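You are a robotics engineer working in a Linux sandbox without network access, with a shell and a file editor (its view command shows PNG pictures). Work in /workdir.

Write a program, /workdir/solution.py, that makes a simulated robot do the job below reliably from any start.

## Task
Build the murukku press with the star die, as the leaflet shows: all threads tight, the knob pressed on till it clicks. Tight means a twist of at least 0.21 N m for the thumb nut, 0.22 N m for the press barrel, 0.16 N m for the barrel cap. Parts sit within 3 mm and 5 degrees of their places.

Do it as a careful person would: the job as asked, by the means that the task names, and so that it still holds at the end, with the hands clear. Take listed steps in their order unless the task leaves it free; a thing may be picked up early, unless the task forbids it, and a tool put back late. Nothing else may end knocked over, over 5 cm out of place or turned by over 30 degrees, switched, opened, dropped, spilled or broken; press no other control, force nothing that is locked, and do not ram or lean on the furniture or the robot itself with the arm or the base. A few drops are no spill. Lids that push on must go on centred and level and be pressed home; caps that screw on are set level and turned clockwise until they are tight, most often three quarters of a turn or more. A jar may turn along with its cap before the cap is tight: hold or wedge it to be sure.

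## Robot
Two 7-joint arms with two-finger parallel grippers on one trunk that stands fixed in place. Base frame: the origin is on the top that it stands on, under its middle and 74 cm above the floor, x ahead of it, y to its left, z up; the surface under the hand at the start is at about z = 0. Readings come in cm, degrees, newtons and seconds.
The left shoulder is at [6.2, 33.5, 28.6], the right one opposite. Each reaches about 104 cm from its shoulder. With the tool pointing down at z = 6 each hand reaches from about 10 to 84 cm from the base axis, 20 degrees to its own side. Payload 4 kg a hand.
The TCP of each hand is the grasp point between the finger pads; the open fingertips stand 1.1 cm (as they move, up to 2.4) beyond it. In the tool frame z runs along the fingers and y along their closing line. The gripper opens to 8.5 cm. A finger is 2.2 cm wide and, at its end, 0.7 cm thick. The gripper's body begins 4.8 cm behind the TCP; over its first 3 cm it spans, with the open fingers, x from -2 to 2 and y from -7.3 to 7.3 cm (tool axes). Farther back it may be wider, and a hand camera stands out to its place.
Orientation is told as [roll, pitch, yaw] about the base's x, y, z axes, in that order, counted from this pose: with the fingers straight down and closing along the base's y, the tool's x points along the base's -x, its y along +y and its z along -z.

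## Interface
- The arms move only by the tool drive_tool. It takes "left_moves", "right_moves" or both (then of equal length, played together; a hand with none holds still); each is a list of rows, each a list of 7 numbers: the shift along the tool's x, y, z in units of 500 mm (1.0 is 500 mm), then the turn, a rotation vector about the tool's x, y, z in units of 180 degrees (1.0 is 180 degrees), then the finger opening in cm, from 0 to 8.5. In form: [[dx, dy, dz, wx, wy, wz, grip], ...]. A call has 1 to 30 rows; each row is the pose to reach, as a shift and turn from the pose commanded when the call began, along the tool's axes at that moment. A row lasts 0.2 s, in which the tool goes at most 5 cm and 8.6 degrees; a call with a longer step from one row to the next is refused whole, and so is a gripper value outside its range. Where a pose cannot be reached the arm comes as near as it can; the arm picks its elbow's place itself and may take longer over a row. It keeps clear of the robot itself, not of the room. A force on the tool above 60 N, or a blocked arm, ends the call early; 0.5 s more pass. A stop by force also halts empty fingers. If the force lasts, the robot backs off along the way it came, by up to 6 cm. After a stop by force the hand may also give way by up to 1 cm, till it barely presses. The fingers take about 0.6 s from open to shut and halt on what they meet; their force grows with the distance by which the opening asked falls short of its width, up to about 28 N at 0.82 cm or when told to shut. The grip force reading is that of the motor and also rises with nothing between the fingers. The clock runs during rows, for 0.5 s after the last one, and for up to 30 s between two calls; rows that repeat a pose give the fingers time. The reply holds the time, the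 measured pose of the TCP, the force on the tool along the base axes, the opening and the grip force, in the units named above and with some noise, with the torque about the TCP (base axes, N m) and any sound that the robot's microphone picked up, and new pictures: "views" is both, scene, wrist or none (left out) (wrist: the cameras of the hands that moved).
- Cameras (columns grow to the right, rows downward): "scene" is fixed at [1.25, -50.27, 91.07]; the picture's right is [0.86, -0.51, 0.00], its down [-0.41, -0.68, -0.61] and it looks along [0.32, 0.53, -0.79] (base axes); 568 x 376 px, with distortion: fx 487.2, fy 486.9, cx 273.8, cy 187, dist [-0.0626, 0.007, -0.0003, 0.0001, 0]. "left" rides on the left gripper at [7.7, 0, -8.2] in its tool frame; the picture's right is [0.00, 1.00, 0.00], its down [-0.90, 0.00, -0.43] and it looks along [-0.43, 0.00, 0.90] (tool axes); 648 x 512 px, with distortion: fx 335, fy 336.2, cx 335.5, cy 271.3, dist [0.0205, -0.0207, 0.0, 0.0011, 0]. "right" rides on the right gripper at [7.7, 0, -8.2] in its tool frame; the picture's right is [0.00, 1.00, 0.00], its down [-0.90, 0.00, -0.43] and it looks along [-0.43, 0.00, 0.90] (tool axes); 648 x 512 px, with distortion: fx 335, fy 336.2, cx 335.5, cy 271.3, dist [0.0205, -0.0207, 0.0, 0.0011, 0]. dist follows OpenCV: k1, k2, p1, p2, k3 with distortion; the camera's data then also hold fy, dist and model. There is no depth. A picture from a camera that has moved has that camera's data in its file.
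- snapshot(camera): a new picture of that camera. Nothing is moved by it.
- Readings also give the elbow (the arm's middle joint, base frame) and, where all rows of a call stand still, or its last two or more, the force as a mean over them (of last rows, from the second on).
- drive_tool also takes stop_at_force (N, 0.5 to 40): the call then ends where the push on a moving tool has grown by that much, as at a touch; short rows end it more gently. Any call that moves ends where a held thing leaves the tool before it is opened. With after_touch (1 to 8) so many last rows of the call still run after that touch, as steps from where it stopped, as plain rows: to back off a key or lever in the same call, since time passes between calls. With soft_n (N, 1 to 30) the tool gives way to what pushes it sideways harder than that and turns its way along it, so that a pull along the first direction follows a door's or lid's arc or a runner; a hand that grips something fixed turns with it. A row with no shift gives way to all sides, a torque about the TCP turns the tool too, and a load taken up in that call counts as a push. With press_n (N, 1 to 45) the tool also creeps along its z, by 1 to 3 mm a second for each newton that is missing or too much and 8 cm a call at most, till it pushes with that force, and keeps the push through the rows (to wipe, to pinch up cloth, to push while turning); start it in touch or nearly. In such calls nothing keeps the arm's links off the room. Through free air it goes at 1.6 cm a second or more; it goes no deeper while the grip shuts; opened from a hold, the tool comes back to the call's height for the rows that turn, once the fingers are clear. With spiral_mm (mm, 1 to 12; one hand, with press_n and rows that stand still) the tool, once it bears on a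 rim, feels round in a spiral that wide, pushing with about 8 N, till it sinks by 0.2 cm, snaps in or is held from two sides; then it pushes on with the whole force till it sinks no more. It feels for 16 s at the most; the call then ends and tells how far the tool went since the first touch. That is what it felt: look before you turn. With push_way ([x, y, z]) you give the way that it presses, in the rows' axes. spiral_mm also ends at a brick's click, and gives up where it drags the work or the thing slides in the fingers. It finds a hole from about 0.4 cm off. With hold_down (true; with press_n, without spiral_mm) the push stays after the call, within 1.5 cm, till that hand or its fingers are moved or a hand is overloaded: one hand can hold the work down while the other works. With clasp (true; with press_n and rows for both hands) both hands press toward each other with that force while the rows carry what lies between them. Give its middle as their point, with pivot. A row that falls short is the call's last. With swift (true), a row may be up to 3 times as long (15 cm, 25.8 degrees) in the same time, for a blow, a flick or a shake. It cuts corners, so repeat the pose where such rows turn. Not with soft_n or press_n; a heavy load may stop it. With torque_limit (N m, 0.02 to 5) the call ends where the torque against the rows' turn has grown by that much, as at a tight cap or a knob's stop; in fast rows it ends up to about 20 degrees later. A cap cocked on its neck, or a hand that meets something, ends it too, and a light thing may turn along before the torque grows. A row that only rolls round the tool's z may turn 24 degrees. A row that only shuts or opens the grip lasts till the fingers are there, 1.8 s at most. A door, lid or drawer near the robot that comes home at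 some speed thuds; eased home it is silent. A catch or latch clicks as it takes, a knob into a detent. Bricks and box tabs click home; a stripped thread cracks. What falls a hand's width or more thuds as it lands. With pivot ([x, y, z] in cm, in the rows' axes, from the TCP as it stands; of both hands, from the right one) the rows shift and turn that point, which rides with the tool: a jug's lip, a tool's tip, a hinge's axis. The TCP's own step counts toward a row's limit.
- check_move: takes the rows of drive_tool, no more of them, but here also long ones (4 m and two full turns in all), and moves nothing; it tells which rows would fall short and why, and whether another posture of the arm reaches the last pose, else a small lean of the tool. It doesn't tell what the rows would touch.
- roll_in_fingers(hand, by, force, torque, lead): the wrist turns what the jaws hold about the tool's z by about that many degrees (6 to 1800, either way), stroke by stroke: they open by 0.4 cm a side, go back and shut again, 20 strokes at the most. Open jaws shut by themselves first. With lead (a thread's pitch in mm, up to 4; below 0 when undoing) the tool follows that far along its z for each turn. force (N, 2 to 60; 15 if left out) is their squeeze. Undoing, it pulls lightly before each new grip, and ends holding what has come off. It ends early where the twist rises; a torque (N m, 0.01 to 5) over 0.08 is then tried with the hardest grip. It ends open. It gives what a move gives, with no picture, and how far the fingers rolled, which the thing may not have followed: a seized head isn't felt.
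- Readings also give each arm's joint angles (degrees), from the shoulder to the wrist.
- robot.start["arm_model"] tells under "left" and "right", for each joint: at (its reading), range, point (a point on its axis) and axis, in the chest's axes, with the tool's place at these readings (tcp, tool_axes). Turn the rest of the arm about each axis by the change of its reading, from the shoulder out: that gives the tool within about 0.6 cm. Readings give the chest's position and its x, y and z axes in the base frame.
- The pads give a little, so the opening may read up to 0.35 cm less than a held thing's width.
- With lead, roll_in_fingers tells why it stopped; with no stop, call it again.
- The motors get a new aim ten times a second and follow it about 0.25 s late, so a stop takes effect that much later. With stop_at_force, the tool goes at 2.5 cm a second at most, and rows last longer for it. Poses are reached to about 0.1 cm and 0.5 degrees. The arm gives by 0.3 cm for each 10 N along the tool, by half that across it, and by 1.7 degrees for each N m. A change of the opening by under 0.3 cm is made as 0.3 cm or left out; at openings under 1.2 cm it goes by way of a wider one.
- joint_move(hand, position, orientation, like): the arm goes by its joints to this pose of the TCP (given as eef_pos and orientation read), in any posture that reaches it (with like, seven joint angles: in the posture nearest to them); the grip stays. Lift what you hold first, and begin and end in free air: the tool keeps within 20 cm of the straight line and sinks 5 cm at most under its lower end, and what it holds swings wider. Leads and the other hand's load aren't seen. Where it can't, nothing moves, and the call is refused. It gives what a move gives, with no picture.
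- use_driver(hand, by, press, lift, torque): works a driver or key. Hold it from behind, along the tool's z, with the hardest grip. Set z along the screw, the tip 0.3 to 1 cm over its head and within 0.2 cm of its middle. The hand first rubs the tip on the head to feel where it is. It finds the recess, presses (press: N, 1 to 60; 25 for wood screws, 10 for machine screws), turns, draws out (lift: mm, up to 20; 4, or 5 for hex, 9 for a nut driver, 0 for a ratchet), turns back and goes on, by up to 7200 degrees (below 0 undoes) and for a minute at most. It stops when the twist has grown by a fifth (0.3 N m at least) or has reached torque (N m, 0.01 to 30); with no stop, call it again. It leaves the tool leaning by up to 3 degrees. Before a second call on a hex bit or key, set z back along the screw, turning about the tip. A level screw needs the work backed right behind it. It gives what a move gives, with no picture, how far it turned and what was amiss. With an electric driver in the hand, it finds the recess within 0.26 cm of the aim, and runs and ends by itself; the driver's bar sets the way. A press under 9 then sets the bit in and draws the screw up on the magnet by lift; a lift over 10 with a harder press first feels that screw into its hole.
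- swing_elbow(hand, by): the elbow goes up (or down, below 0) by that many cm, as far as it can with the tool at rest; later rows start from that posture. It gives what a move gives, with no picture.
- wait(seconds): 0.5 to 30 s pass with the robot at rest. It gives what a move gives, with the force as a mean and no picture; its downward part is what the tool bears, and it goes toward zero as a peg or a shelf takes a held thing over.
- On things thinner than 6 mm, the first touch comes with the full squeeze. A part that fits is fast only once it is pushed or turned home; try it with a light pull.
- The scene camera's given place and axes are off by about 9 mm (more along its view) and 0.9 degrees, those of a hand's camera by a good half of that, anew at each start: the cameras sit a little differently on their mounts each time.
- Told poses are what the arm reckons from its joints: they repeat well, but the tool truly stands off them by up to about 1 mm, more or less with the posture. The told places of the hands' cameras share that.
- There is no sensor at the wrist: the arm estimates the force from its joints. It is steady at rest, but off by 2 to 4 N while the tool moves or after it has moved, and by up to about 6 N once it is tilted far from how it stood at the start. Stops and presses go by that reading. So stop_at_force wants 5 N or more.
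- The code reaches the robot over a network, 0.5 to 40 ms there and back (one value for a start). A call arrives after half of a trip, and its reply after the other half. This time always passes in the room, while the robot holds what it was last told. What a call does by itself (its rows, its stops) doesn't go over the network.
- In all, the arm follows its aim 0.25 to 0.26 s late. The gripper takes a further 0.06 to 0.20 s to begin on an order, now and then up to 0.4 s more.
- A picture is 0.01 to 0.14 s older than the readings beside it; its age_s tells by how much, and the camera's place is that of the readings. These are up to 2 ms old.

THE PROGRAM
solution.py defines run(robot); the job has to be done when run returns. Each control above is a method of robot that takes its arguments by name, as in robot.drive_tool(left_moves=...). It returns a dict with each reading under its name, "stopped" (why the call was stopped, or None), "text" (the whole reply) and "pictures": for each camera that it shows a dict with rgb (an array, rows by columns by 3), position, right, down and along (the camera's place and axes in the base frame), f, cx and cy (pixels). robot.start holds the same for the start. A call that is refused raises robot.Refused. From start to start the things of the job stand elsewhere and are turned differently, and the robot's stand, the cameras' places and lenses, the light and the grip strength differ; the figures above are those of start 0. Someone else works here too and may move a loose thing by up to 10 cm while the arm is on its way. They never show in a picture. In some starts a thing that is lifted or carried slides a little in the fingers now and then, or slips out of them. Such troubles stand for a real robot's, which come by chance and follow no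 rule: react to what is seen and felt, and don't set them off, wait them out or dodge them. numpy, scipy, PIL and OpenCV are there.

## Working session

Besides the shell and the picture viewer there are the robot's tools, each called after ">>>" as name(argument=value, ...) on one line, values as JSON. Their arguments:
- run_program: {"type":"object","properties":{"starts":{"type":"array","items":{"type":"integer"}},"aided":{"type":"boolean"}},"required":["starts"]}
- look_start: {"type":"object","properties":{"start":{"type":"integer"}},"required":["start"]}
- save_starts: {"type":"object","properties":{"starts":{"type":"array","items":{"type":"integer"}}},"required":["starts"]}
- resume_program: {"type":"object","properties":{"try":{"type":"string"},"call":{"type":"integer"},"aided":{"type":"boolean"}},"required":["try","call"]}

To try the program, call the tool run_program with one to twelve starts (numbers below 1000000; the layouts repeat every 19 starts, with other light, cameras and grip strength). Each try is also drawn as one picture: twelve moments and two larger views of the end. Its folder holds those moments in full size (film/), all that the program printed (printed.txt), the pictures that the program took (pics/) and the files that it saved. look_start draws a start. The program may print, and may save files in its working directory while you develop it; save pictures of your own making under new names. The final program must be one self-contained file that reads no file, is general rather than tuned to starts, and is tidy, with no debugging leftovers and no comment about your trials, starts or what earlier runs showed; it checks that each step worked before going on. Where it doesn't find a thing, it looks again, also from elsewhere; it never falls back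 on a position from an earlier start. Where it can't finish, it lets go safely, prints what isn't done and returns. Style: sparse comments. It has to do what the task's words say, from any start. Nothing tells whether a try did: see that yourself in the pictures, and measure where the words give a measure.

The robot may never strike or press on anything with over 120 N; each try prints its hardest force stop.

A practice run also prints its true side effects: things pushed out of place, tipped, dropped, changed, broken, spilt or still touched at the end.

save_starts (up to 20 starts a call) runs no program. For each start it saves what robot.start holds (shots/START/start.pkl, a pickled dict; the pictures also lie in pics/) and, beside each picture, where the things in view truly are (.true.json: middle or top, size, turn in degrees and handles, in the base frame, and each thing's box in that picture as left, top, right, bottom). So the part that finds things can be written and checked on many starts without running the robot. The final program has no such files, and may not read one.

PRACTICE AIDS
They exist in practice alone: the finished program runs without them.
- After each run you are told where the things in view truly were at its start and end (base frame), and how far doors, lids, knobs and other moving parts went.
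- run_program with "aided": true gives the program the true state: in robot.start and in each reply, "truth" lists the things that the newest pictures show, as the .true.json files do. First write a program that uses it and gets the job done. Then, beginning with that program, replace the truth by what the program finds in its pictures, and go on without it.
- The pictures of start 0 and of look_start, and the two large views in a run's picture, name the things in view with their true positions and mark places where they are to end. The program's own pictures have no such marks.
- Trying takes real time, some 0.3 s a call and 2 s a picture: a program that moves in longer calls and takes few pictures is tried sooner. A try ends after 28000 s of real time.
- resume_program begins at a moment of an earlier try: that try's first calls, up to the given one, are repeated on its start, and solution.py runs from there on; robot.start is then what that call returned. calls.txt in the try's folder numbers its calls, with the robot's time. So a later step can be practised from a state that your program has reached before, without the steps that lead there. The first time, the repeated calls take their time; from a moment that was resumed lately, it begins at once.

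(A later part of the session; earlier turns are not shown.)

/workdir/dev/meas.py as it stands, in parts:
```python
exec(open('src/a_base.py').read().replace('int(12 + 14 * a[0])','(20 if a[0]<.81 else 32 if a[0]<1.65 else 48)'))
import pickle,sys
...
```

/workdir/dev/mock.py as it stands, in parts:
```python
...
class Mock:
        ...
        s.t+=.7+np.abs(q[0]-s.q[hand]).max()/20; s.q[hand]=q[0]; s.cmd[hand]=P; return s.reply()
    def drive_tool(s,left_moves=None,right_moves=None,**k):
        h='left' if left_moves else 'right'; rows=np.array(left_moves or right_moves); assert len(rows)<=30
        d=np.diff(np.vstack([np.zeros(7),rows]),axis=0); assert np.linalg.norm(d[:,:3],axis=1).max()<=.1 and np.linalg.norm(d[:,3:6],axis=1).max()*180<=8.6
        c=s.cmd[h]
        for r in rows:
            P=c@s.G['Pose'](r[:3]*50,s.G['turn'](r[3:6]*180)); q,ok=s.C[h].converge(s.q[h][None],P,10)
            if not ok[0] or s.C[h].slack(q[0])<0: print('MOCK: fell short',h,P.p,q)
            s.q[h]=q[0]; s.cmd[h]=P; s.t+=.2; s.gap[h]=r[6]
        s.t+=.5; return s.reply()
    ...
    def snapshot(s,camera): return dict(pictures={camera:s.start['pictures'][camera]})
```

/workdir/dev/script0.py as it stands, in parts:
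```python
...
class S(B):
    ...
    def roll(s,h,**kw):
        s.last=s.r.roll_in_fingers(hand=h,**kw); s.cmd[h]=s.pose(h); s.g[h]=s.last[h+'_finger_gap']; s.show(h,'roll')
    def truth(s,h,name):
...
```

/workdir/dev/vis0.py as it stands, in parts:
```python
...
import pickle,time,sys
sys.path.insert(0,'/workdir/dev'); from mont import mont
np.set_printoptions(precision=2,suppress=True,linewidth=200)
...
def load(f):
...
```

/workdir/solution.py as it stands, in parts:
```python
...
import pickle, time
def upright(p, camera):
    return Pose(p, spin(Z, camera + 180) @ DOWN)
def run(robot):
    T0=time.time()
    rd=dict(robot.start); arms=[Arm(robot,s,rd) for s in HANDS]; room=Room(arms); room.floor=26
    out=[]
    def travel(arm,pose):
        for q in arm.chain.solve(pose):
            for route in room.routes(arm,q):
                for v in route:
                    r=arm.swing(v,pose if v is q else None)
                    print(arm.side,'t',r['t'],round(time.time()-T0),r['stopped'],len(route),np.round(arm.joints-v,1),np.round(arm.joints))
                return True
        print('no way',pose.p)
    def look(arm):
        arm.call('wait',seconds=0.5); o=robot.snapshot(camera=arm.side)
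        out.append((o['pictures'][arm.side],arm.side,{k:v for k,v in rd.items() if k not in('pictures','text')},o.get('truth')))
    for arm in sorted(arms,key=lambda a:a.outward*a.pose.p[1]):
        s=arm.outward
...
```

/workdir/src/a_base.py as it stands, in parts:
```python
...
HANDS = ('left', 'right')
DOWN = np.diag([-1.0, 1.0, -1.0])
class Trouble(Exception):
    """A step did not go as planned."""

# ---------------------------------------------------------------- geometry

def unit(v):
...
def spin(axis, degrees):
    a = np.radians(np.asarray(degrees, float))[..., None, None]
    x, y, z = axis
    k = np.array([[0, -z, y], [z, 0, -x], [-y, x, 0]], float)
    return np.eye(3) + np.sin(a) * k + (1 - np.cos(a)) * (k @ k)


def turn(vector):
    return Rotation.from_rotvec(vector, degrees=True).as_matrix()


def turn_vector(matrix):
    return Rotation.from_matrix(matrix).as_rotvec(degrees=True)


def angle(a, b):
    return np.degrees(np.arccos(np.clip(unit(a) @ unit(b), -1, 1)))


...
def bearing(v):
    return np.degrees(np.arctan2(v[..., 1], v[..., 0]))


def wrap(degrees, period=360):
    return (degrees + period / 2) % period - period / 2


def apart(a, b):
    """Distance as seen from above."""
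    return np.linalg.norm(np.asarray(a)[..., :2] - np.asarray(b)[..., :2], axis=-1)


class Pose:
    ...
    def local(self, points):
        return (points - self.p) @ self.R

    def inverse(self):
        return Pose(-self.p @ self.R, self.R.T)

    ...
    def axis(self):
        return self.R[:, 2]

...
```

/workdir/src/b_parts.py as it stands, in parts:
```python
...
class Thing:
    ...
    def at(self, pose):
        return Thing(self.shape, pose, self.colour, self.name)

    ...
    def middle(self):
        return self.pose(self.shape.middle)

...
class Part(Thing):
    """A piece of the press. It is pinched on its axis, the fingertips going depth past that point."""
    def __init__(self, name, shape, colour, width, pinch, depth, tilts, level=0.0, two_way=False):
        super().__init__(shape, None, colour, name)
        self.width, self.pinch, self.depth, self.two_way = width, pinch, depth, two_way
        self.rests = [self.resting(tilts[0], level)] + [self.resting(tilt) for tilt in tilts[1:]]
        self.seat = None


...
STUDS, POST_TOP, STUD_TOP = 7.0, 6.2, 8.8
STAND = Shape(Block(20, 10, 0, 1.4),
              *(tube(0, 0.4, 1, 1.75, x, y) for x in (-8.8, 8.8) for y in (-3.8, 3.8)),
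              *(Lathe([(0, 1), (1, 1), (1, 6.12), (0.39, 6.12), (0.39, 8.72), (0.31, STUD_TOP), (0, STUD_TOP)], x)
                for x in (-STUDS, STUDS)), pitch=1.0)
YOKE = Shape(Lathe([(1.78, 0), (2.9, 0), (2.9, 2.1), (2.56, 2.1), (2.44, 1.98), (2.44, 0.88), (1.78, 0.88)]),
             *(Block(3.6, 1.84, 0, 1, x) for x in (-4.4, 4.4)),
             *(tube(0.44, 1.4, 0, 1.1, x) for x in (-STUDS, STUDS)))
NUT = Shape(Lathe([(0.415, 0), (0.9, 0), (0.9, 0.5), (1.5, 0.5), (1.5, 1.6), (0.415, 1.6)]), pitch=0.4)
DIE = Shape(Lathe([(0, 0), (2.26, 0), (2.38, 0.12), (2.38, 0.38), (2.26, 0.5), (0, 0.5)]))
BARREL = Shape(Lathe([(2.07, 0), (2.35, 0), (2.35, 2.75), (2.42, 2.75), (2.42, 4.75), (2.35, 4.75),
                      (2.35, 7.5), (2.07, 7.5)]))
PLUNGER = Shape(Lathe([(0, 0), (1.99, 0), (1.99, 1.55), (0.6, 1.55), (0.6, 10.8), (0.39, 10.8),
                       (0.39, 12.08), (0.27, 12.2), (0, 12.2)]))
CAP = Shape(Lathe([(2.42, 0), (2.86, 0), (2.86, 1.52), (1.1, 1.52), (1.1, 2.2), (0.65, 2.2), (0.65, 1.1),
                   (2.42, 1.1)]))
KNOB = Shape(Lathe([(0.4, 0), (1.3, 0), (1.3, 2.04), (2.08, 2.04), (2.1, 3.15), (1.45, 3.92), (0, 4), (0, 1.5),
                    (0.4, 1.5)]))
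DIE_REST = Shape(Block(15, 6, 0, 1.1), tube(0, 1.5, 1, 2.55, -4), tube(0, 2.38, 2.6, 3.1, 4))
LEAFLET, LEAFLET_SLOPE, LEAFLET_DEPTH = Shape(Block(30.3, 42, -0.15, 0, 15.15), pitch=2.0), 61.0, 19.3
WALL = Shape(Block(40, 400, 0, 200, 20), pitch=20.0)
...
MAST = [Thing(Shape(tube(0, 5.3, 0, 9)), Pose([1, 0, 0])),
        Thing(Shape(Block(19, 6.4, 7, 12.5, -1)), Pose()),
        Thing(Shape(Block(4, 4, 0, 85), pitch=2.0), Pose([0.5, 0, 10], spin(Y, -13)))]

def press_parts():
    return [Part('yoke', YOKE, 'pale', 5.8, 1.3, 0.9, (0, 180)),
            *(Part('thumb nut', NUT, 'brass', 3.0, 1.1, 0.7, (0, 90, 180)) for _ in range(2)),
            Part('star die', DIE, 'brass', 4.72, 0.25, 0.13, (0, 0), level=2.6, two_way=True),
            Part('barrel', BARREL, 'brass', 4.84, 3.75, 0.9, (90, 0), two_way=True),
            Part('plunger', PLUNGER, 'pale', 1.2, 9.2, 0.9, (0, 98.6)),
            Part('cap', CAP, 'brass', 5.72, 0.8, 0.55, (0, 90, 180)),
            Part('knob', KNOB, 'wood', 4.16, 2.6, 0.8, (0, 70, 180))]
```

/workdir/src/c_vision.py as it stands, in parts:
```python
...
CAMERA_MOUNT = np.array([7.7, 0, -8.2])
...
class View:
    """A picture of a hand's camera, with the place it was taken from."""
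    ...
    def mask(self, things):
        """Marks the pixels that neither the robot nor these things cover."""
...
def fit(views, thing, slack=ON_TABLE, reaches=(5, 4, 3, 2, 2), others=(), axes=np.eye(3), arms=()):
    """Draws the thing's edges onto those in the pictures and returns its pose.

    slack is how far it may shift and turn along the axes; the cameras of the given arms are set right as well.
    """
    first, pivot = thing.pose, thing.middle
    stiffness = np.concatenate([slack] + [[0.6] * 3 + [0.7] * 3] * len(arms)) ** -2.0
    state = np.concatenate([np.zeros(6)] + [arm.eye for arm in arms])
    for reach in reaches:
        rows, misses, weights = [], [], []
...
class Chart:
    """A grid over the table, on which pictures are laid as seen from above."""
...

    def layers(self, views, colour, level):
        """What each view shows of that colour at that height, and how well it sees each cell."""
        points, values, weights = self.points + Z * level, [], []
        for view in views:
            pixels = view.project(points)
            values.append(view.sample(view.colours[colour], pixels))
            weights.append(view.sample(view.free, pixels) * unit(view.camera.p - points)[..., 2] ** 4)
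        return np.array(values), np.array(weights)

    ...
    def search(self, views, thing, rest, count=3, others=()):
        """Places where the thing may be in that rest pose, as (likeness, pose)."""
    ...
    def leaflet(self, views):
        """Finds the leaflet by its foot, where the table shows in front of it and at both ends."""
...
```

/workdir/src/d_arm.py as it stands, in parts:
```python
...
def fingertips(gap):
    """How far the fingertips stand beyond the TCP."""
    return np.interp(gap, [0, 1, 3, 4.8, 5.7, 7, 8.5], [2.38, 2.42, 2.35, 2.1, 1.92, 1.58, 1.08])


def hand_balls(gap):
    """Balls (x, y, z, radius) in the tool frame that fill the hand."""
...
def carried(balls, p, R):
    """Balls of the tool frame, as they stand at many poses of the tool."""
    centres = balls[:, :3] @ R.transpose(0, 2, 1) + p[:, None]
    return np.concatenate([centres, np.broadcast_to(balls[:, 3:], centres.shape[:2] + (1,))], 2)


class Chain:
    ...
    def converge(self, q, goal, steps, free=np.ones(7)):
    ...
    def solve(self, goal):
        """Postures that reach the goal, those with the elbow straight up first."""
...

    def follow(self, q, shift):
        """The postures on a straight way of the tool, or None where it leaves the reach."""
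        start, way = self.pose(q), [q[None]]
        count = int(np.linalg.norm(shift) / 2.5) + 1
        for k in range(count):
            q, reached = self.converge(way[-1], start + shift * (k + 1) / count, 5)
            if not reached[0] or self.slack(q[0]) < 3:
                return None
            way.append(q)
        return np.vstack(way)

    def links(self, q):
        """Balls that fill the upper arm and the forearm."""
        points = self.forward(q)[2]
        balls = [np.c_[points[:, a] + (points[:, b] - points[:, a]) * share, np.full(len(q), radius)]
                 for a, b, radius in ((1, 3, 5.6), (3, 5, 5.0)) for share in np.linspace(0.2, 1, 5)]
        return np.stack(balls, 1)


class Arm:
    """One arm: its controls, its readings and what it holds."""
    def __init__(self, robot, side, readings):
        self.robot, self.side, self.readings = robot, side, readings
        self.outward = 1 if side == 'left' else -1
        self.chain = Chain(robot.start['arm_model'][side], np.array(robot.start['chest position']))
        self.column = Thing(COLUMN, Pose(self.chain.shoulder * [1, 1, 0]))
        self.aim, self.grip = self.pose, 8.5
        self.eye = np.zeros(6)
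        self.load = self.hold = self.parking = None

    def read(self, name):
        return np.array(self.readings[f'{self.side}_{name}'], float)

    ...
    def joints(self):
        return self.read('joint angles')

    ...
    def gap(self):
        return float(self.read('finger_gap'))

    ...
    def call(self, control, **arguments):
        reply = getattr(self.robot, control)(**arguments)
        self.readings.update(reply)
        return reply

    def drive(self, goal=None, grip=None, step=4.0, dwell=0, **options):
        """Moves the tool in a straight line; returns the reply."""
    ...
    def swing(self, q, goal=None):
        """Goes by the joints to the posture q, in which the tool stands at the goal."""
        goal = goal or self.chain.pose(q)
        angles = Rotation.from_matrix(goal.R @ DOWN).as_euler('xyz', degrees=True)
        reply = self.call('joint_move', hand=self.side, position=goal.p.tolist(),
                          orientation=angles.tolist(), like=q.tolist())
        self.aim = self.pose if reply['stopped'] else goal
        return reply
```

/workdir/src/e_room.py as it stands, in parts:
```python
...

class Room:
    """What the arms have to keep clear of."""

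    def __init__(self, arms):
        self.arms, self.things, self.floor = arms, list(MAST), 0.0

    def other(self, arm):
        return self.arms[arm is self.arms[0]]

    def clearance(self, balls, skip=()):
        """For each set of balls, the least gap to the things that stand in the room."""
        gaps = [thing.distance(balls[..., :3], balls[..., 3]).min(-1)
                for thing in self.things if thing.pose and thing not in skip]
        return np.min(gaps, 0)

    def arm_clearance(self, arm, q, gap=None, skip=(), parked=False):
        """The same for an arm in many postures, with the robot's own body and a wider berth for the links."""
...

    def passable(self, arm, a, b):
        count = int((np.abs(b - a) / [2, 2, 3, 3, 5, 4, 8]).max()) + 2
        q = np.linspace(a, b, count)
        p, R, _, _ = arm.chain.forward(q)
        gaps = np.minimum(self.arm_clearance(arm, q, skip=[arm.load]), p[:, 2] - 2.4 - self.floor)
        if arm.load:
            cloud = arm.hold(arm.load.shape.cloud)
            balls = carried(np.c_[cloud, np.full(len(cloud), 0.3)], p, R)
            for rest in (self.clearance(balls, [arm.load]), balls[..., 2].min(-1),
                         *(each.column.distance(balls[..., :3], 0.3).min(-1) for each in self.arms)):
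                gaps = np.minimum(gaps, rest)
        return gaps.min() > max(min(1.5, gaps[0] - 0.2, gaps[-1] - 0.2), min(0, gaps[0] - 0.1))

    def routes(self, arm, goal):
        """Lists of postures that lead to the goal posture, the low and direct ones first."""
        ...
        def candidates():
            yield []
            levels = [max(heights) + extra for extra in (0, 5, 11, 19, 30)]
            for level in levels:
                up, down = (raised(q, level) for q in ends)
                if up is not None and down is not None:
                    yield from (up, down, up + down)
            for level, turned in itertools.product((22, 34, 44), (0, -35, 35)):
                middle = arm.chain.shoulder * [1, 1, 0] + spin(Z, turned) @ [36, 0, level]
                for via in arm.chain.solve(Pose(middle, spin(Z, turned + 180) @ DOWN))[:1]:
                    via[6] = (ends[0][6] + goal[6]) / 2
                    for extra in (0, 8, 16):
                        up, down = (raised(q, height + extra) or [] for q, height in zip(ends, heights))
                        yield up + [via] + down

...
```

```bash
cd /workdir; python3 - <<'E'
s=open('src/b_parts.py').read()
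s=s.replace('''        self.seat = None
''','''        self.near = None

    def nearest(self, pose, reference):
        """Of the poses that look the same as this one, the one that is turned most like the reference."""
        if self.two_way and pose.axis @ reference.axis < 0:
            pose = pose @ Pose(2 * self.shape.middle, spin(X, 180))
        R = pose.R.T @ reference.R
        degrees = bearing(np.array([R[0, 0] + R[1, 1], R[1, 0] - R[0, 1]]))
        return pose @ Pose(R=spin(Z, degrees if self.shape.round else 180 * np.round(degrees / 180)))

    def grasp(self, azimuth=0.0, lean=0.0, share=1.0):
        """A pose of the tool in the part's frame; a leaning tool takes it near its middle."""
        R = spin(Z, azimuth) @ spin(Y, lean) @ DOWN
        return Pose(Z * min(self.pinch, 4.3 if lean else 99) + R[:, 2] * (self.depth * share - fingertips(self.width)), R)


class Step:
    """Where a part goes. Heights are those of its underside: where it first meets its base, where it
    comes to a stop when lowered, and where it ends."""

    def __init__(self, part, base, entry, stop, home, x=0.0, lead=0.0, torque=0.0):
        self.part, self.base, self.entry, self.stop, self.home = part, base, entry, stop, home
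        self.x, self.lead, self.torque = x, lead, torque

    def seat(self, height, base=None):
        base = base or self.base.pose
        return Pose(base(X * self.x) * [1, 1, 0] + Z * height, spin(Z, bearing(base.R[:, 0])))
''')
s=s[:s.index('def press_parts')]+'''def leaflet_steps(stand):
    yoke = Part('yoke', YOKE, 'pale', 5.8, 1.3, 0.9, (0, 180))
    nuts = [Part('thumb nut', NUT, 'brass', 3.0, 1.1, 0.7, (0, 90, 180)) for _ in range(2)]
    die = Part('star die', DIE, 'brass', 4.72, 0.25, 0.13, (0, 0), level=2.6, two_way=True)
    barrel = Part('barrel', BARREL, 'brass', 4.84, 3.75, 0.7, (90, 0), two_way=True)
    plunger = Part('plunger', PLUNGER, 'pale', 1.2, 9.2, 0.9, (0, 98.6))
    cap = Part('cap', CAP, 'brass', 5.72, 0.8, 0.55, (0, 90, 180))
    knob = Part('knob', KNOB, 'wood', 4.16, 2.6, 0.8, (0, 70, 180))
    return [Step(yoke, stand, STUD_TOP, POST_TOP, POST_TOP),
            *(Step(nut, stand, STUD_TOP, 8.05, 7.3, x, 1.25, 0.32) for nut, x in zip(nuts, (-STUDS, STUDS))),
            Step(die, yoke, 8.3, 8.3, 7.1),
            Step(barrel, yoke, 8.3, 8.2, 7.6, lead=2.0, torque=0.33),
            Step(plunger, barrel, 15.1, 7.6, 7.6),
            Step(cap, barrel, 19.8, 14.8, 14.0, lead=2.0, torque=0.25),
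            Step(knob, cap, 19.8, 18.4, 18.4)]
'''
open('src/b_parts.py','w').write(s)

s=open('src/d_arm.py').read()
s=s.replace('''    def follow(self, q, shift):
        """The postures on a straight way of the tool, or None where it leaves the reach."""
        start, way = self.pose(q), [q[None]]
        count = int(np.linalg.norm(shift) / 2.5) + 1
        for k in range(count):
            q, reached = self.converge(way[-1], start + shift * (k + 1) / count, 5)''','''    def follow(self, q, shift, roll=0.0):
        """The postures on a straight way of the tool, or None where it leaves the reach."""
        start, way = self.pose(q), [q[None]]
        count = int(max(np.linalg.norm(shift) / 2.5, abs(roll) / 15)) + 1
        for share in np.arange(1, count + 1) / count:
            q, reached = self.converge(way[-1], start @ Pose(R=spin(Z, roll * share)) + shift * share, 5)''')
s=s.replace("        self.load = self.hold = self.parking = None","        self.load = self.hold = self.parking = None\n        self.parked = False")
s=s.replace("        self.aim = self.pose if reply['stopped'] else goal\n","        self.aim, self.parked = self.pose if reply['stopped'] else goal, False\n")
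open('src/d_arm.py','w').write(s)

s=open('src/e_room.py').read()
s=s.replace('''class Room:''','''def upright(p, camera):
    """The tool pointing down at p, with its camera toward that bearing."""
    return Pose(p, spin(Z, camera + 180) @ DOWN)


class Clutter(Thing):
    """Large patches that are neither bare table nor a known thing."""
    HEIGHT = 8.5

    def __init__(self, chart, patches):
        super().__init__(None, Pose())
        self.chart, self.gaps = chart, chart.gaps(patches)

    def distance(self, points, radii=0.0):
        return np.hypot(self.chart.read(self.gaps, points), np.maximum(points[..., 2] - self.HEIGHT, 0)) - radii


class Room:''')
s=s.replace('''    def passable(self''','''    def hand_clearance(self, tool, gaps, skip):
        balls = np.vstack([carried(hand_balls(gap), tool.p[None], tool.R[None]) for gap in gaps])
        return self.clearance(balls, skip).min() if (balls[..., 2] - balls[..., 3]).min() > 0.08 else -1

    def approach(self, arm, contact, shifts, gaps, skip=(), start=None, rolling=False):
        """The best posture from which the tool can go straight to contact and leave it by each of the shifts.

        Returns (cost in seconds, posture at the end of the first shift), or None.
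        """
        if self.hand_clearance(contact, gaps, skip) < 0.2:
            return None
        options = []
        for q in arm.chain.solve(contact):
            ways = [arm.chain.follow(q, shift) for shift in shifts]
            if rolling:
                ways += [arm.chain.follow(q, 0 * Z, roll) for roll in (-90, 180)]
            if any(way is None for way in ways[:len(shifts)]):
                continue
            postures = np.vstack([way for way in ways if way is not None])
            room = self.arm_clearance(arm, postures, gaps[0], skip, parked=True).min()
            if room > 0.2:
                doubt = (12 * max(0, 1.5 - room) + max(0, 20 - arm.chain.slack(postures).min()) / 3
                         + 8 * sum(way is None for way in ways))
                time = np.abs(ways[0][-1] - (arm.joints if start is None else start)).max() / 20
                options.append((doubt + time + abs(q[2]) / 10, ways[0][-1]))
                if doubt < 1:
                    break
        return best(options)

    def passable(self''')
s=s.replace("self.arm_clearance(arm, q, skip=[arm.load])","self.arm_clearance(arm, q)").replace("self.clearance(balls, [arm.load])","self.clearance(balls)")
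s=s.replace("Pose(middle, spin(Z, turned + 180) @ DOWN)","upright(middle, turned)")
open('src/e_room.py','w').write(s)

s=open('src/a_base.py').read()
s=s.replace('''# ---------------------------------------------------------------- geometry
''','''def best(options):
    """Of tuples that begin with a cost, the cheapest; None counts as no option."""
    return min(filter(None, options), key=lambda option: option[0], default=None)


# ---------------------------------------------------------------- geometry
''')
open('src/a_base.py','w').write(s)

s=open('src/c_vision.py').read()
s=s.replace('''    def layers(self''','''    def read(self, image, points):
        cells = np.round((points[..., :2] - self.corner) / self.cell).astype(int)
        return image[cells[..., 1].clip(0, len(image) - 1), cells[..., 0].clip(0, image.shape[1] - 1)]

    def gaps(self, marked):
        """For each cell, how far it is to the nearest marked one."""
        return cv2.distanceTransform((~marked).astype(np.uint8), cv2.DIST_L2, 5).clip(0, 1000) * self.cell

    def layers(self''')
open('src/c_vision.py','w').write(s)
E
cat > src/f_job.py <<'E'


# ---------------------------------------------------------------- the job

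STANDOFF, HOVER, LIKELY = 8.0, 2.5, 0.55


class Job:
    def __init__(self, robot):
        self.robot, self.readings = robot, dict(robot.start)
        self.arms = [Arm(robot, side, self.readings) for side in HANDS]
        self.room = Room(self.arms)
        self.stand, self.rest = Thing(STAND, None, 'wood'), Thing(DIE_REST)
        self.leaflet = Thing(LEAFLET, None, 'pale')
        self.steps = leaflet_steps(self.stand)
        self.parts = [step.part for step in self.steps]
        self.yoke, self.die, self.plunger, self.knob = (self.parts[k] for k in (0, 3, 5, 7))
        self.press = [self.stand]
        self.room.things += [self.stand, self.rest, self.leaflet, *self.parts]
        self.chart, self.elbow_room = Chart(cell=0.5), None
        self.chance = np.random.default_rng(0)
        self.setbacks = 0

    # -- getting about

    def travel(self, arm, q, goal=None):
        other = self.room.other(arm)
        if other.parking is not None and not other.parked and q is not arm.parking:
            self.park(other)
        route = next(self.room.routes(arm, q), None)
        if route is None:
            raise Trouble('there is no free way')
        for stop in route:
            if arm.swing(stop, goal if stop is q else None)['stopped']:
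                raise Trouble(self.readings['stopped'])

    def visit(self, arm, goal):
        for q in arm.chain.solve(goal):
            if self.room.arm_clearance(arm, q[None], parked=arm.parking is not None)[0] > 2:
                self.travel(arm, q, goal)
                return True
        return False

    def park(self, arm):
        self.travel(arm, arm.parking)
        arm.parked = True

    def choose_parking(self, arm):
        for degrees in (60, 40, 20, 0, -20):
            out = degrees * arm.outward
            for q in arm.chain.solve(upright(arm.column.pose(spin(Z, out) @ [31, 0, 48]), out))[:1]:
                if self.room.clearance(arm.balls(q[None], 8.5))[0] > 3.5:
                    return q
        return arm.joints

    def price(self, arm, option, *rest):
        """Adds the cost of changing hands, and after setbacks some chance, so that other ways get tried."""
        return option and (option[0] + 10 * arm.parked + self.chance.uniform(0, 4 * self.setbacks),
                           arm, option[1], *rest)

    # -- finding things

    def look(self, arm):
        arm.call('wait', seconds=0.5)
        picture = self.robot.snapshot(camera=arm.side)['pictures'][arm.side]
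        other = self.room.other(arm)
        columns = [[*each.column.pose.p[:2], z, 5] for each in self.arms for z in range(2, 33, 4)]
        view = View(picture, arm, np.vstack([other.balls(other.joints[None])[0],
                                             arm.chain.links(arm.joints[None])[0], columns]))
        self.screen([view])
        return view

    def screen(self, views):
        for view in views:
            view.mask(MAST + [self.leaflet] * bool(self.leaflet.pose))

    def sweep(self, x, height):
        """Pictures of the whole table from high up."""
        views, self.room.floor = [], 26
        for arm in sorted(self.arms, key=lambda arm: arm.outward * arm.pose.p[1]):
            if arm.aim.p[2] < 34 and arm.parking is None:
                arm.drive(arm.aim + Z * (34 - arm.aim.p[2]))
            for y, camera in ((26, -90), (24, 0), (16, 90)):
                if self.visit(arm, upright([x, y * arm.outward, height], camera * arm.outward)):
                    views.append(self.look(arm))
            if len(views) < 4 and arm.parking is None:
                self.visit(arm, upright([38, 30 * arm.outward, 48], 0))
        return views

    def survey(self):
        views = []
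        for x, height in ((38, 45), (46, 40), (30, 42)):
            views += self.sweep(x, height)
            if self.find_stand(views) and self.find_leaflet(views):
                break
        else:
            raise Trouble('the stand or the leaflet is not to be seen')
        self.room.floor = 13
        for arm in self.arms:
            arm.parking = self.choose_parking(arm)
        for arm in sorted(self.arms, key=lambda arm: arm is not views[-1].arm):
            out = bearing(self.stand.pose.p - arm.chain.shoulder)
            for camera in sorted((-90, 0, 90), key=lambda degrees: -degrees * arm.joints[6]):
                if self.visit(arm, upright(self.stand.pose.p + Z * 21, out - camera)):
                    views.append(self.look(arm))
        self.stand.pose = fit(views, self.stand, reaches=(12, 9, 7, 5, 4, 3, 2, 2, 2), arms=self.arms)
        self.screen(views)
        self.find_parts(views)
        self.map_table(views)
        self.room.floor = 0

    def find_stand(self, views):
        found = best((-score, pose) for score, pose in self.chart.search(views, self.stand, Pose()))
        if found:
            self.stand.pose = found[1]
            self.stand.pose = fit(views, self.stand, reaches=(20, 16, 12, 9, 7, 5, 4, 3, 2, 2), arms=self.arms)
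            self.screen(views)
        return found and (likeness(views, self.stand) or 0) > 0.65

    def find_leaflet(self, views):
        """Also sets a wall where the table ends behind the leaflet."""
        found = best((-score, pose) for score, pose in self.chart.leaflet(views)
                     if score > 0.45 and angle((pose.p - self.stand.pose.p)[:2], pose.R[:2, 0]) < 60)
        if not found:
            return False
        foot = Pose(found[1].p * [1, 1, 0], spin(Z, bearing(found[1].R[:, 0])))
        self.leaflet.pose = fit(views, self.leaflet.at(found[1]))
        self.screen(views)
        table = foot.local(self.chart.points[self.bare_table(views)])[:, 0]
        back = foot @ Pose(X * LEAFLET_DEPTH, spin(Y, -100))
        wall = foot @ Pose(X * max(LEAFLET_DEPTH, np.percentile(table, 99.8)))
        self.room.things += [Thing(LEAFLET, back + back.R[:, 0] * -3.4), Thing(WALL, wall)]
        return True

    def bare_table(self, views):
        values, weights = self.chart.layers(views, 'table', 0.2)
        return ((values > 0.5) & (weights > 0)).any(0)

    def map_table(self, views):
        known = np.min([thing.distance(self.chart.points + Z * 0.5)
                        for thing in (self.stand, self.rest, *self.parts) if thing.pose], 0) < 2
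        usable = self.bare_table(views) | known
        unknown = ~usable & (self.chart.layers(views, 'table', 0.2)[1] > 0).any(0)
        self.room.things.append(Clutter(self.chart, self.chart.gaps(self.chart.gaps(~unknown) > 5) <= 5))
        self.elbow_room = self.chart.gaps(self.chart.gaps(usable) > 1)

    def vacant(self, thing):
        """Whether no other known thing takes up the place of this one."""
        cloud = thing.pose(thing.shape.cloud)
        return all((other.distance(cloud) < 0.15).mean() < 0.2 for other in (self.stand, *self.parts) if other.pose)

    def find_parts(self, views):
        chart, found = Chart(self.stand.pose.p, (48, 48)), []
        for part in {part.shape: part for part in self.parts}.values():
            found += [(score, part.shape, pose) for score, pose in chart.search(views, part, part.rests[0], 4, self.press)]
        for score, shape, pose in sorted(found, key=lambda option: -option[0]):
            part = next((part for part in self.parts if part.shape is shape and not part.pose), None)
            if part and score > LIKELY and self.vacant(part.at(pose)):
                part.pose = pose
        self.find_rest(views, chart)

    def find_rest(self, views, chart):
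        found = best((-score, pose) for score, pose in chart.search(views, self.rest, Pose(), 3, self.press)
                     if score > 0.5 and self.stand.distance(pose.p[None])[0] > 2)
        if found:
            flipped = self.die.pose and found[1].local(self.die.pose.p)[0] > 0
            self.rest.pose = found[1] @ Pose(R=spin(Z, 180 * bool(flipped)))

    def spot(self, views, part, near, span, rests):
        """Searches the pictures for the part and notes where it is."""
        chart, part.pose, part.near = Chart(near, (span, span), 0.2), None, near
        others = [thing for thing in (self.stand, *self.parts) if thing.pose]
        found = best((apart(pose.p, near) / 200 - score, pose) for rest in rests
                     for score, pose in chart.search(views, part, rest, 3, others)
                     if score > LIKELY and self.vacant(part.at(pose)))
        part.pose = found and found[1]
        return bool(found)

    def peer(self, target, distance, unlike=None):
        """Takes a picture of that place, if asked from another side than that of the view unlike."""
        for leans in ([0 * X], spin(Z, np.arange(0, 360, 60))[:, :, 0] * 22):
            options = []
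            for lean, camera, arm in itertools.product(leans, range(0, 360, 45), self.arms):
                tool = Pose(target, turn(lean)) @ upright(Z * distance, camera)
                if tool.p[2] > self.room.floor + 3 and not (unlike and apart(tool(CAMERA_MOUNT), unlike.camera.p) < 10):
                    options.append(self.price(arm, self.room.approach(arm, tool, [Z * 2], [8.5])))
            if best(options):
                _, arm, q = best(options)
                self.travel(arm, q)
                return self.look(arm)
        return None

    def hunt(self, part):
        """Looks for a part that is not where it was, first near by and then over the whole table."""
        near = (self.stand.pose.p if part.near is None else part.near) * [1, 1, 0]
        self.room.floor, views = 13, []
        try:
            for _ in range(2):
                views += filter(None, [self.peer(near, 28, views[-1] if views else None)])
            if not (views and self.spot(views, part, near, 25, part.rests)):
                views = self.sweep(38, 45)
                if not self.spot(views, part, self.stand.pose.p, 55, part.rests):
                    raise Trouble('it is not to be seen')
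        finally:
            self.room.floor = 0

    # -- planning

    def grasps(self, part, leans):
        azimuths = range(0, 360, 15) if part.shape.round else [a + b for a in (0, 180) for b in (-30, -15, 0, 15, 30)]
        for lean, azimuth in itertools.product(leans, azimuths):
            tool = part.pose @ part.grasp(azimuth, lean)
            if abs(tool.R[2, 1]) < 0.2 and tool.axis[2] < -0.4:
                for share, spare in itertools.product((1, 0.6, 0.2), (2, 1)):
                    grasp, gaps = part.grasp(azimuth, lean, share), (min(8.5, part.width + spare), part.width)
                    if self.room.hand_clearance(part.pose @ grasp, gaps, [part]) > 0.3 * spare:
                        yield grasp, gaps
                        break

    def picks(self, part, arms, leans):
        """Ways to take the part where it is, as (cost, arm, posture, grasp, gaps)."""
        options = []
        for (grasp, gaps), arm in itertools.product(self.grasps(part, leans), arms):
            tool = part.pose @ grasp
            option = self.room.approach(arm, tool, [-tool.axis * STANDOFF, Z * 4], gaps, [part])
            options.append(self.price(arm, option, grasp, gaps))
        return sorted(filter(None, options), key=lambda option: option[0])

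    def at_seat(self, arm, step, grasp):
        """The best posture over the seat, with the part held that way."""
        turns = range(0, 360, 30) if step.part.shape.round else (0, 180)
        rise = Z * (step.entry + HOVER - step.stop)
        return best(self.room.approach(arm, step.seat(step.stop) @ Pose(R=spin(Z, degrees)) @ grasp,
                                       [rise, rise + Z * 3], [step.part.width + 2], [step.part, *self.press],
                                       rolling=step.lead > 0) for degrees in turns)

    def free_spots(self, part, arms):
        """Clear places on the table from which one of these arms can take the part."""
        points = self.chart.points[::6, ::6].reshape(-1, 3)
        radius = apart(part.shape.cloud, 0 * X).max()
        balls = np.stack([np.c_[points + Z * z, np.full(len(points), radius)] for z in (1, 8)], 1)
        room = np.minimum(self.room.clearance(balls, [part]), self.chart.read(self.elbow_room, points) - radius)
        handy = np.any([np.abs(apart(points, arm.chain.shoulder) - 47) < 15 for arm in arms], 0)
        handy &= np.all([apart(points, arm.chain.shoulder) > 18 for arm in self.arms], 0) & (room > 2.5)
        near = part.middle if part.pose else part.near
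        cost = apart(points, near) + 0.5 * apart(points, self.stand.pose.p) + 8 * np.maximum(0, 4 - room)
        spots = []
        for point in points[handy][np.argsort(cost[handy])]:
            if all(apart(point, spot) > 5 for spot in spots):
                spots.append(point)
        return spots[:12]

    def at_spot(self, arm, part, grasp, spots, start=None):
        """Where and how to stand the part on the table, as (cost, posture, pose of the part)."""
        for spot in spots:
            options = []
            for degrees in range(0, 360, 30):
                pose = Pose(spot, spin(Z, degrees))
                tool = pose @ grasp
                option = self.room.approach(arm, tool, [Z * 3, -tool.axis * STANDOFF],
                                            [part.width + 1.5, part.width], [part], start)
                options.append(option and (*option, pose))
            if best(options):
                return best(options)
        return None

    def plan(self, step):
        """How to take the part: from above for its seat, or else aslant, to stand it at a better place first."""
        part = step.part
        seats = {arm: self.at_seat(arm, step, part.grasp()) for arm in self.arms}
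        arms = [arm for arm in self.arms if seats[arm]]
        if part.pose.tilt < 12:
            found = best((option[0] + seats[option[1]][0], *option[1:], None) for option in self.picks(part, arms, [0]))
            if found:
                return found
        spots = self.free_spots(part, arms)
        for leans in ([0], [-20, 20], [-45, 45], [-32, 32, -57, 57]):
            for option in self.picks(part, self.arms, leans)[:6]:
                found = self.at_spot(option[1], part, option[3], spots, option[2])
                if found:
                    return (*option, found[2].p)
        raise Trouble('no hand can get at it')

    # -- handling

    def fetch(self, step):
        """Returns the arm that now holds the part from above."""
        part = step.part
        for _ in range(8):
            if not part.pose:
                self.hunt(part)
            _, arm, q, grasp, gaps, spot = self.plan(step)
            self.travel(arm, q)
            before = part.pose
            lying = Pose(before.p - part.middle * [1, 1, 0], before.R)
            if not self.spot([self.look(arm)], part, part.middle, 13, [lying]):
                continue
            part.pose = part.nearest(part.pose, before)
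            if apart(part.pose.p, before.p) > 0.8 or np.linalg.norm(turn_vector(part.pose.R @ before.R.T)) > 8:
                continue
            self.pick(arm, part, grasp, gaps[0])
            if spot is None:
                return arm
            self.put_down(arm, [spot])
        raise Trouble('it could not be taken')

    def pick(self, arm, part, grasp, opening):
        tool = part.pose @ grasp
        arm.drive(tool + tool.axis * (2 - STANDOFF), opening)
        blocked = arm.drive(tool, step=0.5, stop_at_force=12)['stopped']
        if not blocked:
            arm.drive(grip=0)
        hold = arm.pose.inverse() @ part.pose
        part.near, part.pose = part.middle, None
        if blocked or abs(arm.gap - part.width) > 0.3:
            self.withdraw(arm, opening, STANDOFF)
            raise Trouble('the fingers missed it')
        arm.load, arm.hold = part, hold + Y * -hold(Z * part.pinch)[1]
        arm.drive(arm.aim + Z * 3.5, step=1.5)
        self.check_grip(arm)

    def check_grip(self, arm):
        arm.load.near = arm.pose.p
        if abs(arm.gap - arm.load.width) > 0.4 or 'left the' in (self.readings['stopped'] or ''):
            raise Trouble('it slipped from the fingers')

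    def check_hold(self, arm, view):
        """Sees how the part now sits in the fingers."""
        part, options = arm.load, []
        self.check_grip(arm)
        held = part.at(view.tool @ arm.hold)
        slack = 0.3, 0.03, 0.3, 0.5, 5, 2
        for x, z, lean in ((0, 0, 0), (0, 0.4, 0), (0.3, 0, 0), (-0.3, 0, 0), (0, 0.1, 8), (0, 0.1, -8)):
            pad = Pose(Z * 1.5)
            guess = view.tool @ pad @ Pose([x, 0, z], spin(Y, lean)) @ pad.inverse() @ arm.hold
            pose = fit([view], held.at(guess), slack, (9, 6, 4, 3, 2, 2), axes=view.tool.R)
            options.append((0.04 * bool(options) - (likeness([view], held.at(pose)) or 0), pose))
        arm.hold = view.tool.inverse() @ best(options)[1]

    def withdraw(self, arm, opening, distance):
        """Lets go and backs off along the fingers."""
        if abs(opening - arm.grip) > 0.2:
            arm.drive(grip=opening)
        arm.load = None
        arm.drive(arm.aim + arm.aim.axis * -distance, step=1.5)
        arm.drive(grip=8.5)

    def put_down(self, arm, spots):
        part = arm.load
        found = self.at_spot(arm, part, arm.hold.inverse(), spots)
        if not found:
            raise Trouble('there is no place to put it down')
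        _, q, pose = found
        self.travel(arm, q)
        self.check_hold(arm, self.look(arm))
        tool = part.nearest(pose, arm.aim @ arm.hold) @ arm.hold.inverse()
        arm.drive(tool + Z * 1.0, step=1.5)
        arm.drive(tool + Z * -0.25, step=0.12, stop_at_force=7)
        self.check_grip(arm)
        arm.drive(arm.pose + Z * 0.03)
        self.withdraw(arm, part.width + 1.5, STANDOFF)
        part.pose = pose

    def lower(self, arm, step):
        """Brings the held part onto its seat; returns the pose of the base as this arm sees it."""
        part = step.part
        found = self.at_seat(arm, step, arm.hold.inverse())
        if not found:
            raise Trouble('the seat is out of reach')
        self.travel(arm, found[1])
        for _ in range(3):
            view = self.look(arm)
            self.check_hold(arm, view)
            others = [part.at(view.tool @ arm.hold), *(thing for thing in self.press if thing is not step.base)]
            base = fit([view], step.base, (0.1, 0.1, 0.01, 0.01, 0.01, 0.2), (4, 3, 2, 2), others)
            tool = part.nearest(step.seat(0, base), arm.aim @ arm.hold) @ arm.hold.inverse()
            arm.drive(tool + Z * (step.entry + 0.7), step=1)
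            arm.drive(tool + Z * (step.stop - 0.25), step=0.12, stop_at_force=7)
            self.check_grip(arm)
            deep_enough = step.entry - 0.4 if part is self.knob else step.stop + 0.3
            if (arm.pose @ arm.hold).p[2] > deep_enough:
                arm.drive(dwell=3, press_n=10, spiral_mm=3)
                self.check_grip(arm)
            if (arm.pose @ arm.hold).p[2] <= deep_enough:
                return base
            arm.drive(arm.aim + Z * (step.entry + HOVER - (arm.aim @ arm.hold).p[2]), step=1)
        raise Trouble('it does not go on')

    def tighten(self, arm, step, base):
        """Screws the part down until the twist is reached twice running."""
        part, stops = step.part, 0
        height = (arm.pose @ arm.hold).p[2] + part.grasp().p[2]
        arm.drive(grip=part.width + 0.9)
        arm.load = None
        for _ in range(int((step.stop - step.home) * 5 / step.lead) + 5):
            arm.drive(upright(step.seat(height, base).p, bearing(arm.aim.R[:, 0])), step=0.5)
            reply = arm.call('roll_in_fingers', hand=arm.side, by=720, torque=step.torque, lead=step.lead)
            arm.aim, arm.grip = arm.pose, arm.gap
            height, why = arm.aim.p[2], reply['stopped'] or ''
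            if 'hold nothing' in why:
                raise Trouble('it fell off')
            stops = stops + 1 if 'torque asked' in why or 'too hard' in why else 0
            if stops > 1 and abs(reply['fingers rolled']) < 60:
                return
        raise Trouble('it does not come tight')

    def press_home(self, arm, step):
        for force in (25, 45):
            if 'click' in arm.drive(dwell=12, press_n=force)['text']:
                break
        arm.drive(arm.pose + Z * 0.05)

    def confirm(self, arm, step, base):
        """Lets go, and sees whether the part sits where it belongs."""
        part = step.part
        top = max(thing.pose(thing.shape.cloud)[:, 2].max() for thing in (*self.press, part.at(step.seat(step.stop))))
        self.withdraw(arm, max(arm.grip, part.width + 1.2), top + 5.5 - arm.aim.p[2])
        view, seat = self.look(arm), step.seat(step.home, base)
        pose = fit([view], part.at(seat), (0.08, 0.08, 0.5, 2, 2, 0.5), (9, 6, 4, 3, 2, 2), self.press)
        score = likeness([view], part.at(pose), self.press) or 0
        print(f'{part.name}: seen {np.round(pose.p - seat.p, 2)} tilt {pose.tilt:.1f} score {score:.2f}')
        part.pose = step.seat(step.home)
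        if part is self.yoke:
            part.pose = step.base.pose @ base.inverse() @ Pose([*pose.p[:2], step.home], spin(Z, bearing(pose.R[:, 0])))
        self.press.append(part)

    def mount(self, step):
        arm = self.fetch(step)
        base = self.lower(arm, step)
        if step.lead:
            self.tighten(arm, step, base)
        elif step.part is self.knob:
            self.press_home(arm, step)
        self.confirm(arm, step, base)

    def free_hands(self):
        """Puts down what is still held and lifts the hands clear."""
        for arm in self.arms:
            part = arm.load
            if part:
                part.near = arm.pose.p
                if abs(arm.gap - part.width) < 0.4:
                    try:
                        self.put_down(arm, self.free_spots(part, [arm]))
                        continue
                    except Trouble:
                        part.near = arm.pose.p
            if arm.grip < 8.4 or part:
                self.withdraw(arm, max(arm.gap, part.width + 1 if part else 0), STANDOFF)

    def build(self):
        self.survey()
        for step in self.steps:
            for self.setbacks in range(5):
                try:
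                    self.mount(step)
                    break
                except (Trouble, self.robot.Refused) as trouble:
                    print(f'{step.part.name}: {trouble}')
                    self.free_hands()
            else:
                raise Trouble(f'the {step.part.name} could not be fitted')


def run(robot):
    job = Job(robot)
    try:
        job.build()
        print('The press is built.')
    except (Trouble, robot.Refused) as trouble:
        missing = ', '.join(part.name for part in job.parts if part not in job.press)
        print(f'Stopped: {trouble}. Not fitted: {missing}.')
E
cat > dev/build.sh <<'E'
cd /workdir; cat src/[a-f]_*.py > /tmp/w/final.py
if [ "$1" = final ]; then cp /tmp/w/final.py solution.py; else cat /tmp/w/final.py dev/wrap.py $1 > solution.py; fi
E
cat > dev/plan_test.py <<'E'
import sys,glob,json,time; sys.path.insert(0,'/workdir/dev'); from mock import Mock
exec(''.join(open(f).read() for f in sorted(glob.glob('/workdir/src/[a-f]_*.py'))))
G=globals(); np.set_printoptions(precision=1,suppress=True,linewidth=200)
ST={1:(29,20),2:(39,20),8:(29,-10),9:(29,20),10:(34,-15),15:(35,-4),16:(24,10),17:(24,5),18:(35,-4),7:(39,-10)}
NAMES={'press yoke':'yoke','thumb nut':'thumb nut','star die':'star die','press barrel':'barrel','plunger':'plunger','barrel cap':'cap','plunger knob':'knob'}
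def truth(n):
    d={}
    for f in glob.glob(f'/workdir/shots/{n}/pics/*.true.json'):
        for t in json.load(open(f))['things']: d[t['name'],round(t['centre'][0]),round(t['centre'][1])]=t
    return list(d.values())
class M2(Mock):
    def drive_tool(s,**k):
        o=Mock.drive_tool(s,**k); h='left' if k.get('left_moves') else 'right'
        if s.gap[h]==0: s.gap[h]=s.width; o=s.reply()
        return o
    def roll_in_fingers(s,hand,**k): s.t+=20; return s.reply('torque asked',**{'fingers rolled':10})
class V: tool=None
class J(Job):
    def look(s,arm): v=V(); v.arm=arm; v.tool=arm.pose; s.robot.t+=.5; return v
    def screen(s,v): pass
    def find_stand(s,v): s.stand.pose=Pose([*ST.get(s.n,(39,-10)),0],spin(Z,0 if s.n in(15,18) else 90)); return True
    def find_leaflet(s,v):
        t=[t for t in truth(s.n) if 'leaf' in t['name']][0]; R=spin(Z,t['yaw']+90); foot=Pose(np.array(t['centre'])*[1,1,0]-R[:,0]*9.6,R)
        s.leaflet.pose=foot@Pose(Z*.2,spin(Y,-61)); back=foot@Pose(X*LEAFLET_DEPTH,spin(Y,-100)); s.back=b=spin(Z,-90 if s.n in(15,18) else 0)
        s.room.things+=[Thing(LEAFLET,back+back.R[:,0]*-3.4),Thing(WALL,Pose(s.stand.pose.p+b[:,0]*41,b))]; return True
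    def find_parts(s,v):
        for t in truth(s.n):
            P=Pose(np.array(t['centre'])*[1,1,0],spin(Z,t['yaw']))
            if t['name'] in NAMES:
                p=[p for p in s.parts if p.name==NAMES[t['name']] and not p.pose][0]
                p.pose=(P if p.name in('yoke','barrel') else Pose(P.p))@p.rests[0]
            if t['name']=='die rest': s.rest.pose=P
        if s.rest.pose.local(s.die.pose.p)[0]>0: s.rest.pose=s.rest.pose@Pose(R=spin(Z,180))
    def map_table(s,v):
        L=Pose(s.stand.pose.p,s.back).local(s.chart.points); x,y=L[...,0],L[...,1]
        bad=(x<-40)|(x>41)|(abs(y)>65)|(np.hypot(x-16,y-50)<12)|((abs(x-16)<15)&(abs(y+50)<10))
        s.room.things.append(Clutter(s.chart,bad)); s.elbow_room=s.chart.gaps(bad)
    def spot(s,*a): return True
    def check_hold(s,*a): pass
    def pick(s,arm,part,grasp,op):
        s.robot.width=part.width; tool=part.pose@grasp
        s.notes.append(f"{part.name[-4:]}:{arm.side[0]}{angle(tool.axis,-Z):.0f}/c{s.room.hand_clearance(tool,[op],[part]):.1f}"+(f"/j3={arm.joints[2]:.0f}" if abs(arm.joints[2])>15 else '')); Job.pick(s,arm,part,grasp,op)
fit=lambda views,thing,*a,**k: thing.pose
likeness=lambda *a: 1
_print=print
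def print(*a):
    if 'seen' not in str(a[0]) : _print(*a)
for n in map(int,sys.argv[1:]) if sys.argv[1:] else range(19):
    t0=time.time(); r=M2(G,n); j=J(r); j.n=n; j.notes=[]
    try: j.build()
    except Trouble as e: print('FAILED',e)
    print(n,round(r.t),r.n,f'{time.time()-t0:.0f}s',*j.notes)
E
timeout 550 python3 dev/plan_test.py
```

```text
0 486 192 20s yoke:l0/c6.1  nut:l0/c3.8  nut:l0/c3.4  die:l0/c1.7 rrel:r45/c1.2 rrel:r0/c3.5 nger:r0/c4.3 cap:r0/c2.1 knob:r0/c5.6
barrel: no hand can get at it
barrel: no hand can get at it
barrel: no hand can get at it
barrel: no hand can get at it
barrel: no hand can get at it
FAILED the barrel could not be fitted
1 322 114 19s yoke:r20/c4.4 yoke:l0/c4.1  nut:r0/c1.7  nut:r0/c1.7  die:l0/c2.1
barrel: no hand can get at it
barrel: no hand can get at it
barrel: no hand can get at it
barrel: no hand can get at it
barrel: no hand can get at it
FAILED the barrel could not be fitted
2 268 89 15s yoke:l0/c4.0  nut:l0/c2.8  nut:l0/c12.0  die:l0/c1.7
3 462 188 20s yoke:r0/c4.6  nut:r0/c2.0  nut:r0/c4.1  die:r0/c2.1 rrel:r45/c1.9 rrel:r0/c4.4 nger:r0/c2.1 cap:r0/c4.1 knob:r0/c4.1
4 485 195 20s yoke:l0/c6.2  nut:l0/c1.7  nut:l0/c4.1  die:l0/c2.1 rrel:l45/c4.1 rrel:r0/c5.9 nger:r0/c3.9 cap:r0/c4.1 knob:r0/c4.1
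5 462 188 20s yoke:r0/c5.0  nut:r0/c2.7  nut:r0/c1.6  die:r0/c2.1 rrel:r33/c2.4 rrel:r0/c1.7 nger:r0/c4.2 cap:r0/c1.5 knob:r0/c1.6
barrel: no hand can get at it
barrel: no hand can get at it
barrel: no hand can get at it
barrel: no hand can get at it
barrel: no hand can get at it
FAILED the barrel could not be fitted
6 262 91 18s yoke:l0/c4.5  nut:l0/c1.2  nut:l0/c3.4  die:l0/c1.7
barrel: no hand can get at it
barrel: no hand can get at it
barrel: no hand can get at it
barrel: no hand can get at it
barrel: no hand can get at it
FAILED the barrel could not be fitted
7 269 92 18s yoke:l0/c5.7  nut:l0/c1.3  nut:l0/c2.8  die:l0/c2.1
barrel: no hand can get at it
barrel: no hand can get at it
barrel: no hand can get at it
barrel: no hand can get at it
barrel: no hand can get at it
FAILED the barrel could not be fitted
8 286 93 17s yoke:r0/c4.8  nut:l0/c3.7  nut:l0/c2.0  die:l0/c2.1
barrel: no hand can get at it
barrel: no hand can get at it
barrel: no hand can get at it
barrel: no hand can get at it
barrel: no hand can get at it
FAILED the barrel could not be fitted
9 353 132 24s yoke:l45/c2.9/j3=-34 yoke:l0/c7.2  nut:l20/c2.5  nut:r0/c2.5  nut:r0/c4.2  die:l0/c2.1
10 512 193 19s yoke:l0/c4.2  nut:l0/c1.8  nut:l0/c4.5  die:l0/c1.7 rrel:r45/c3.7 rrel:l0/c4.2 nger:r0/c4.3 cap:r0/c2.8 knob:r0/c3.7
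11 517 194 17s yoke:r0/c5.6  nut:r0/c1.8  nut:r0/c3.6  die:r0/c2.1 rrel:r45/c0.6 rrel:r0/c3.9 nger:r0/c4.0 cap:l0/c4.0 knob:r0/c4.1
barrel: no hand can get at it
barrel: no hand can get at it
barrel: no hand can get at it
barrel: no hand can get at it
barrel: no hand can get at it
FAILED the barrel could not be fitted
12 260 91 17s yoke:l0/c5.1  nut:l0/c1.5  nut:l0/c1.8  die:l0/c1.8
barrel: no hand can get at it
barrel: no hand can get at it
barrel: no hand can get at it
barrel: no hand can get at it
barrel: no hand can get at it
FAILED the barrel could not be fitted
13 266 90 15s yoke:l0/c0.9  nut:r0/c4.0  nut:r0/c6.3  die:r0/c2.1
14 478 190 17s yoke:l0/c4.7/j3=-56  nut:l0/c3.1  nut:l0/c4.3  die:l0/c2.1 rrel:r45/c1.0 rrel:r0/c3.4 nger:r0/c4.2 cap:r0/c2.1 knob:r0/c3.7
barrel: no hand can get at it
barrel: no hand can get at it
barrel: no hand can get at it
barrel: no hand can get at it
barrel: no hand can get at it
FAILED the barrel could not be fitted
15 245 89 17s yoke:r0/c4.3  nut:r0/c1.7  nut:r0/c8.4  die:r0/c2.1
barrel: no hand can get at it
barrel: no hand can get at it
barrel: no hand can get at it
barrel: no hand can get at it
barrel: no hand can get at it
FAILED the barrel could not be fitted
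16 260 91 18s yoke:r0/c1.7  nut:r0/c2.9  nut:r0/c4.2  die:r0/c2.1
17 472 186 19s yoke:r0/c4.1  nut:r0/c2.6  nut:r0/c4.2  die:r0/c2.1 rrel:l45/c0.6 rrel:l0/c3.1 nger:l0/c4.3 cap:l0/c4.1 knob:l0/c4.5
barrel: no hand can get at it
barrel: no hand can get at it
barrel: no hand can get at it
barrel: no hand can get at it
barrel: no hand can get at it
FAILED the barrel could not be fitted
18 265 91 15s yoke:l0/c4.1  nut:l0/c3.5  nut:l0/c8.3  die:r0/c2.1
```

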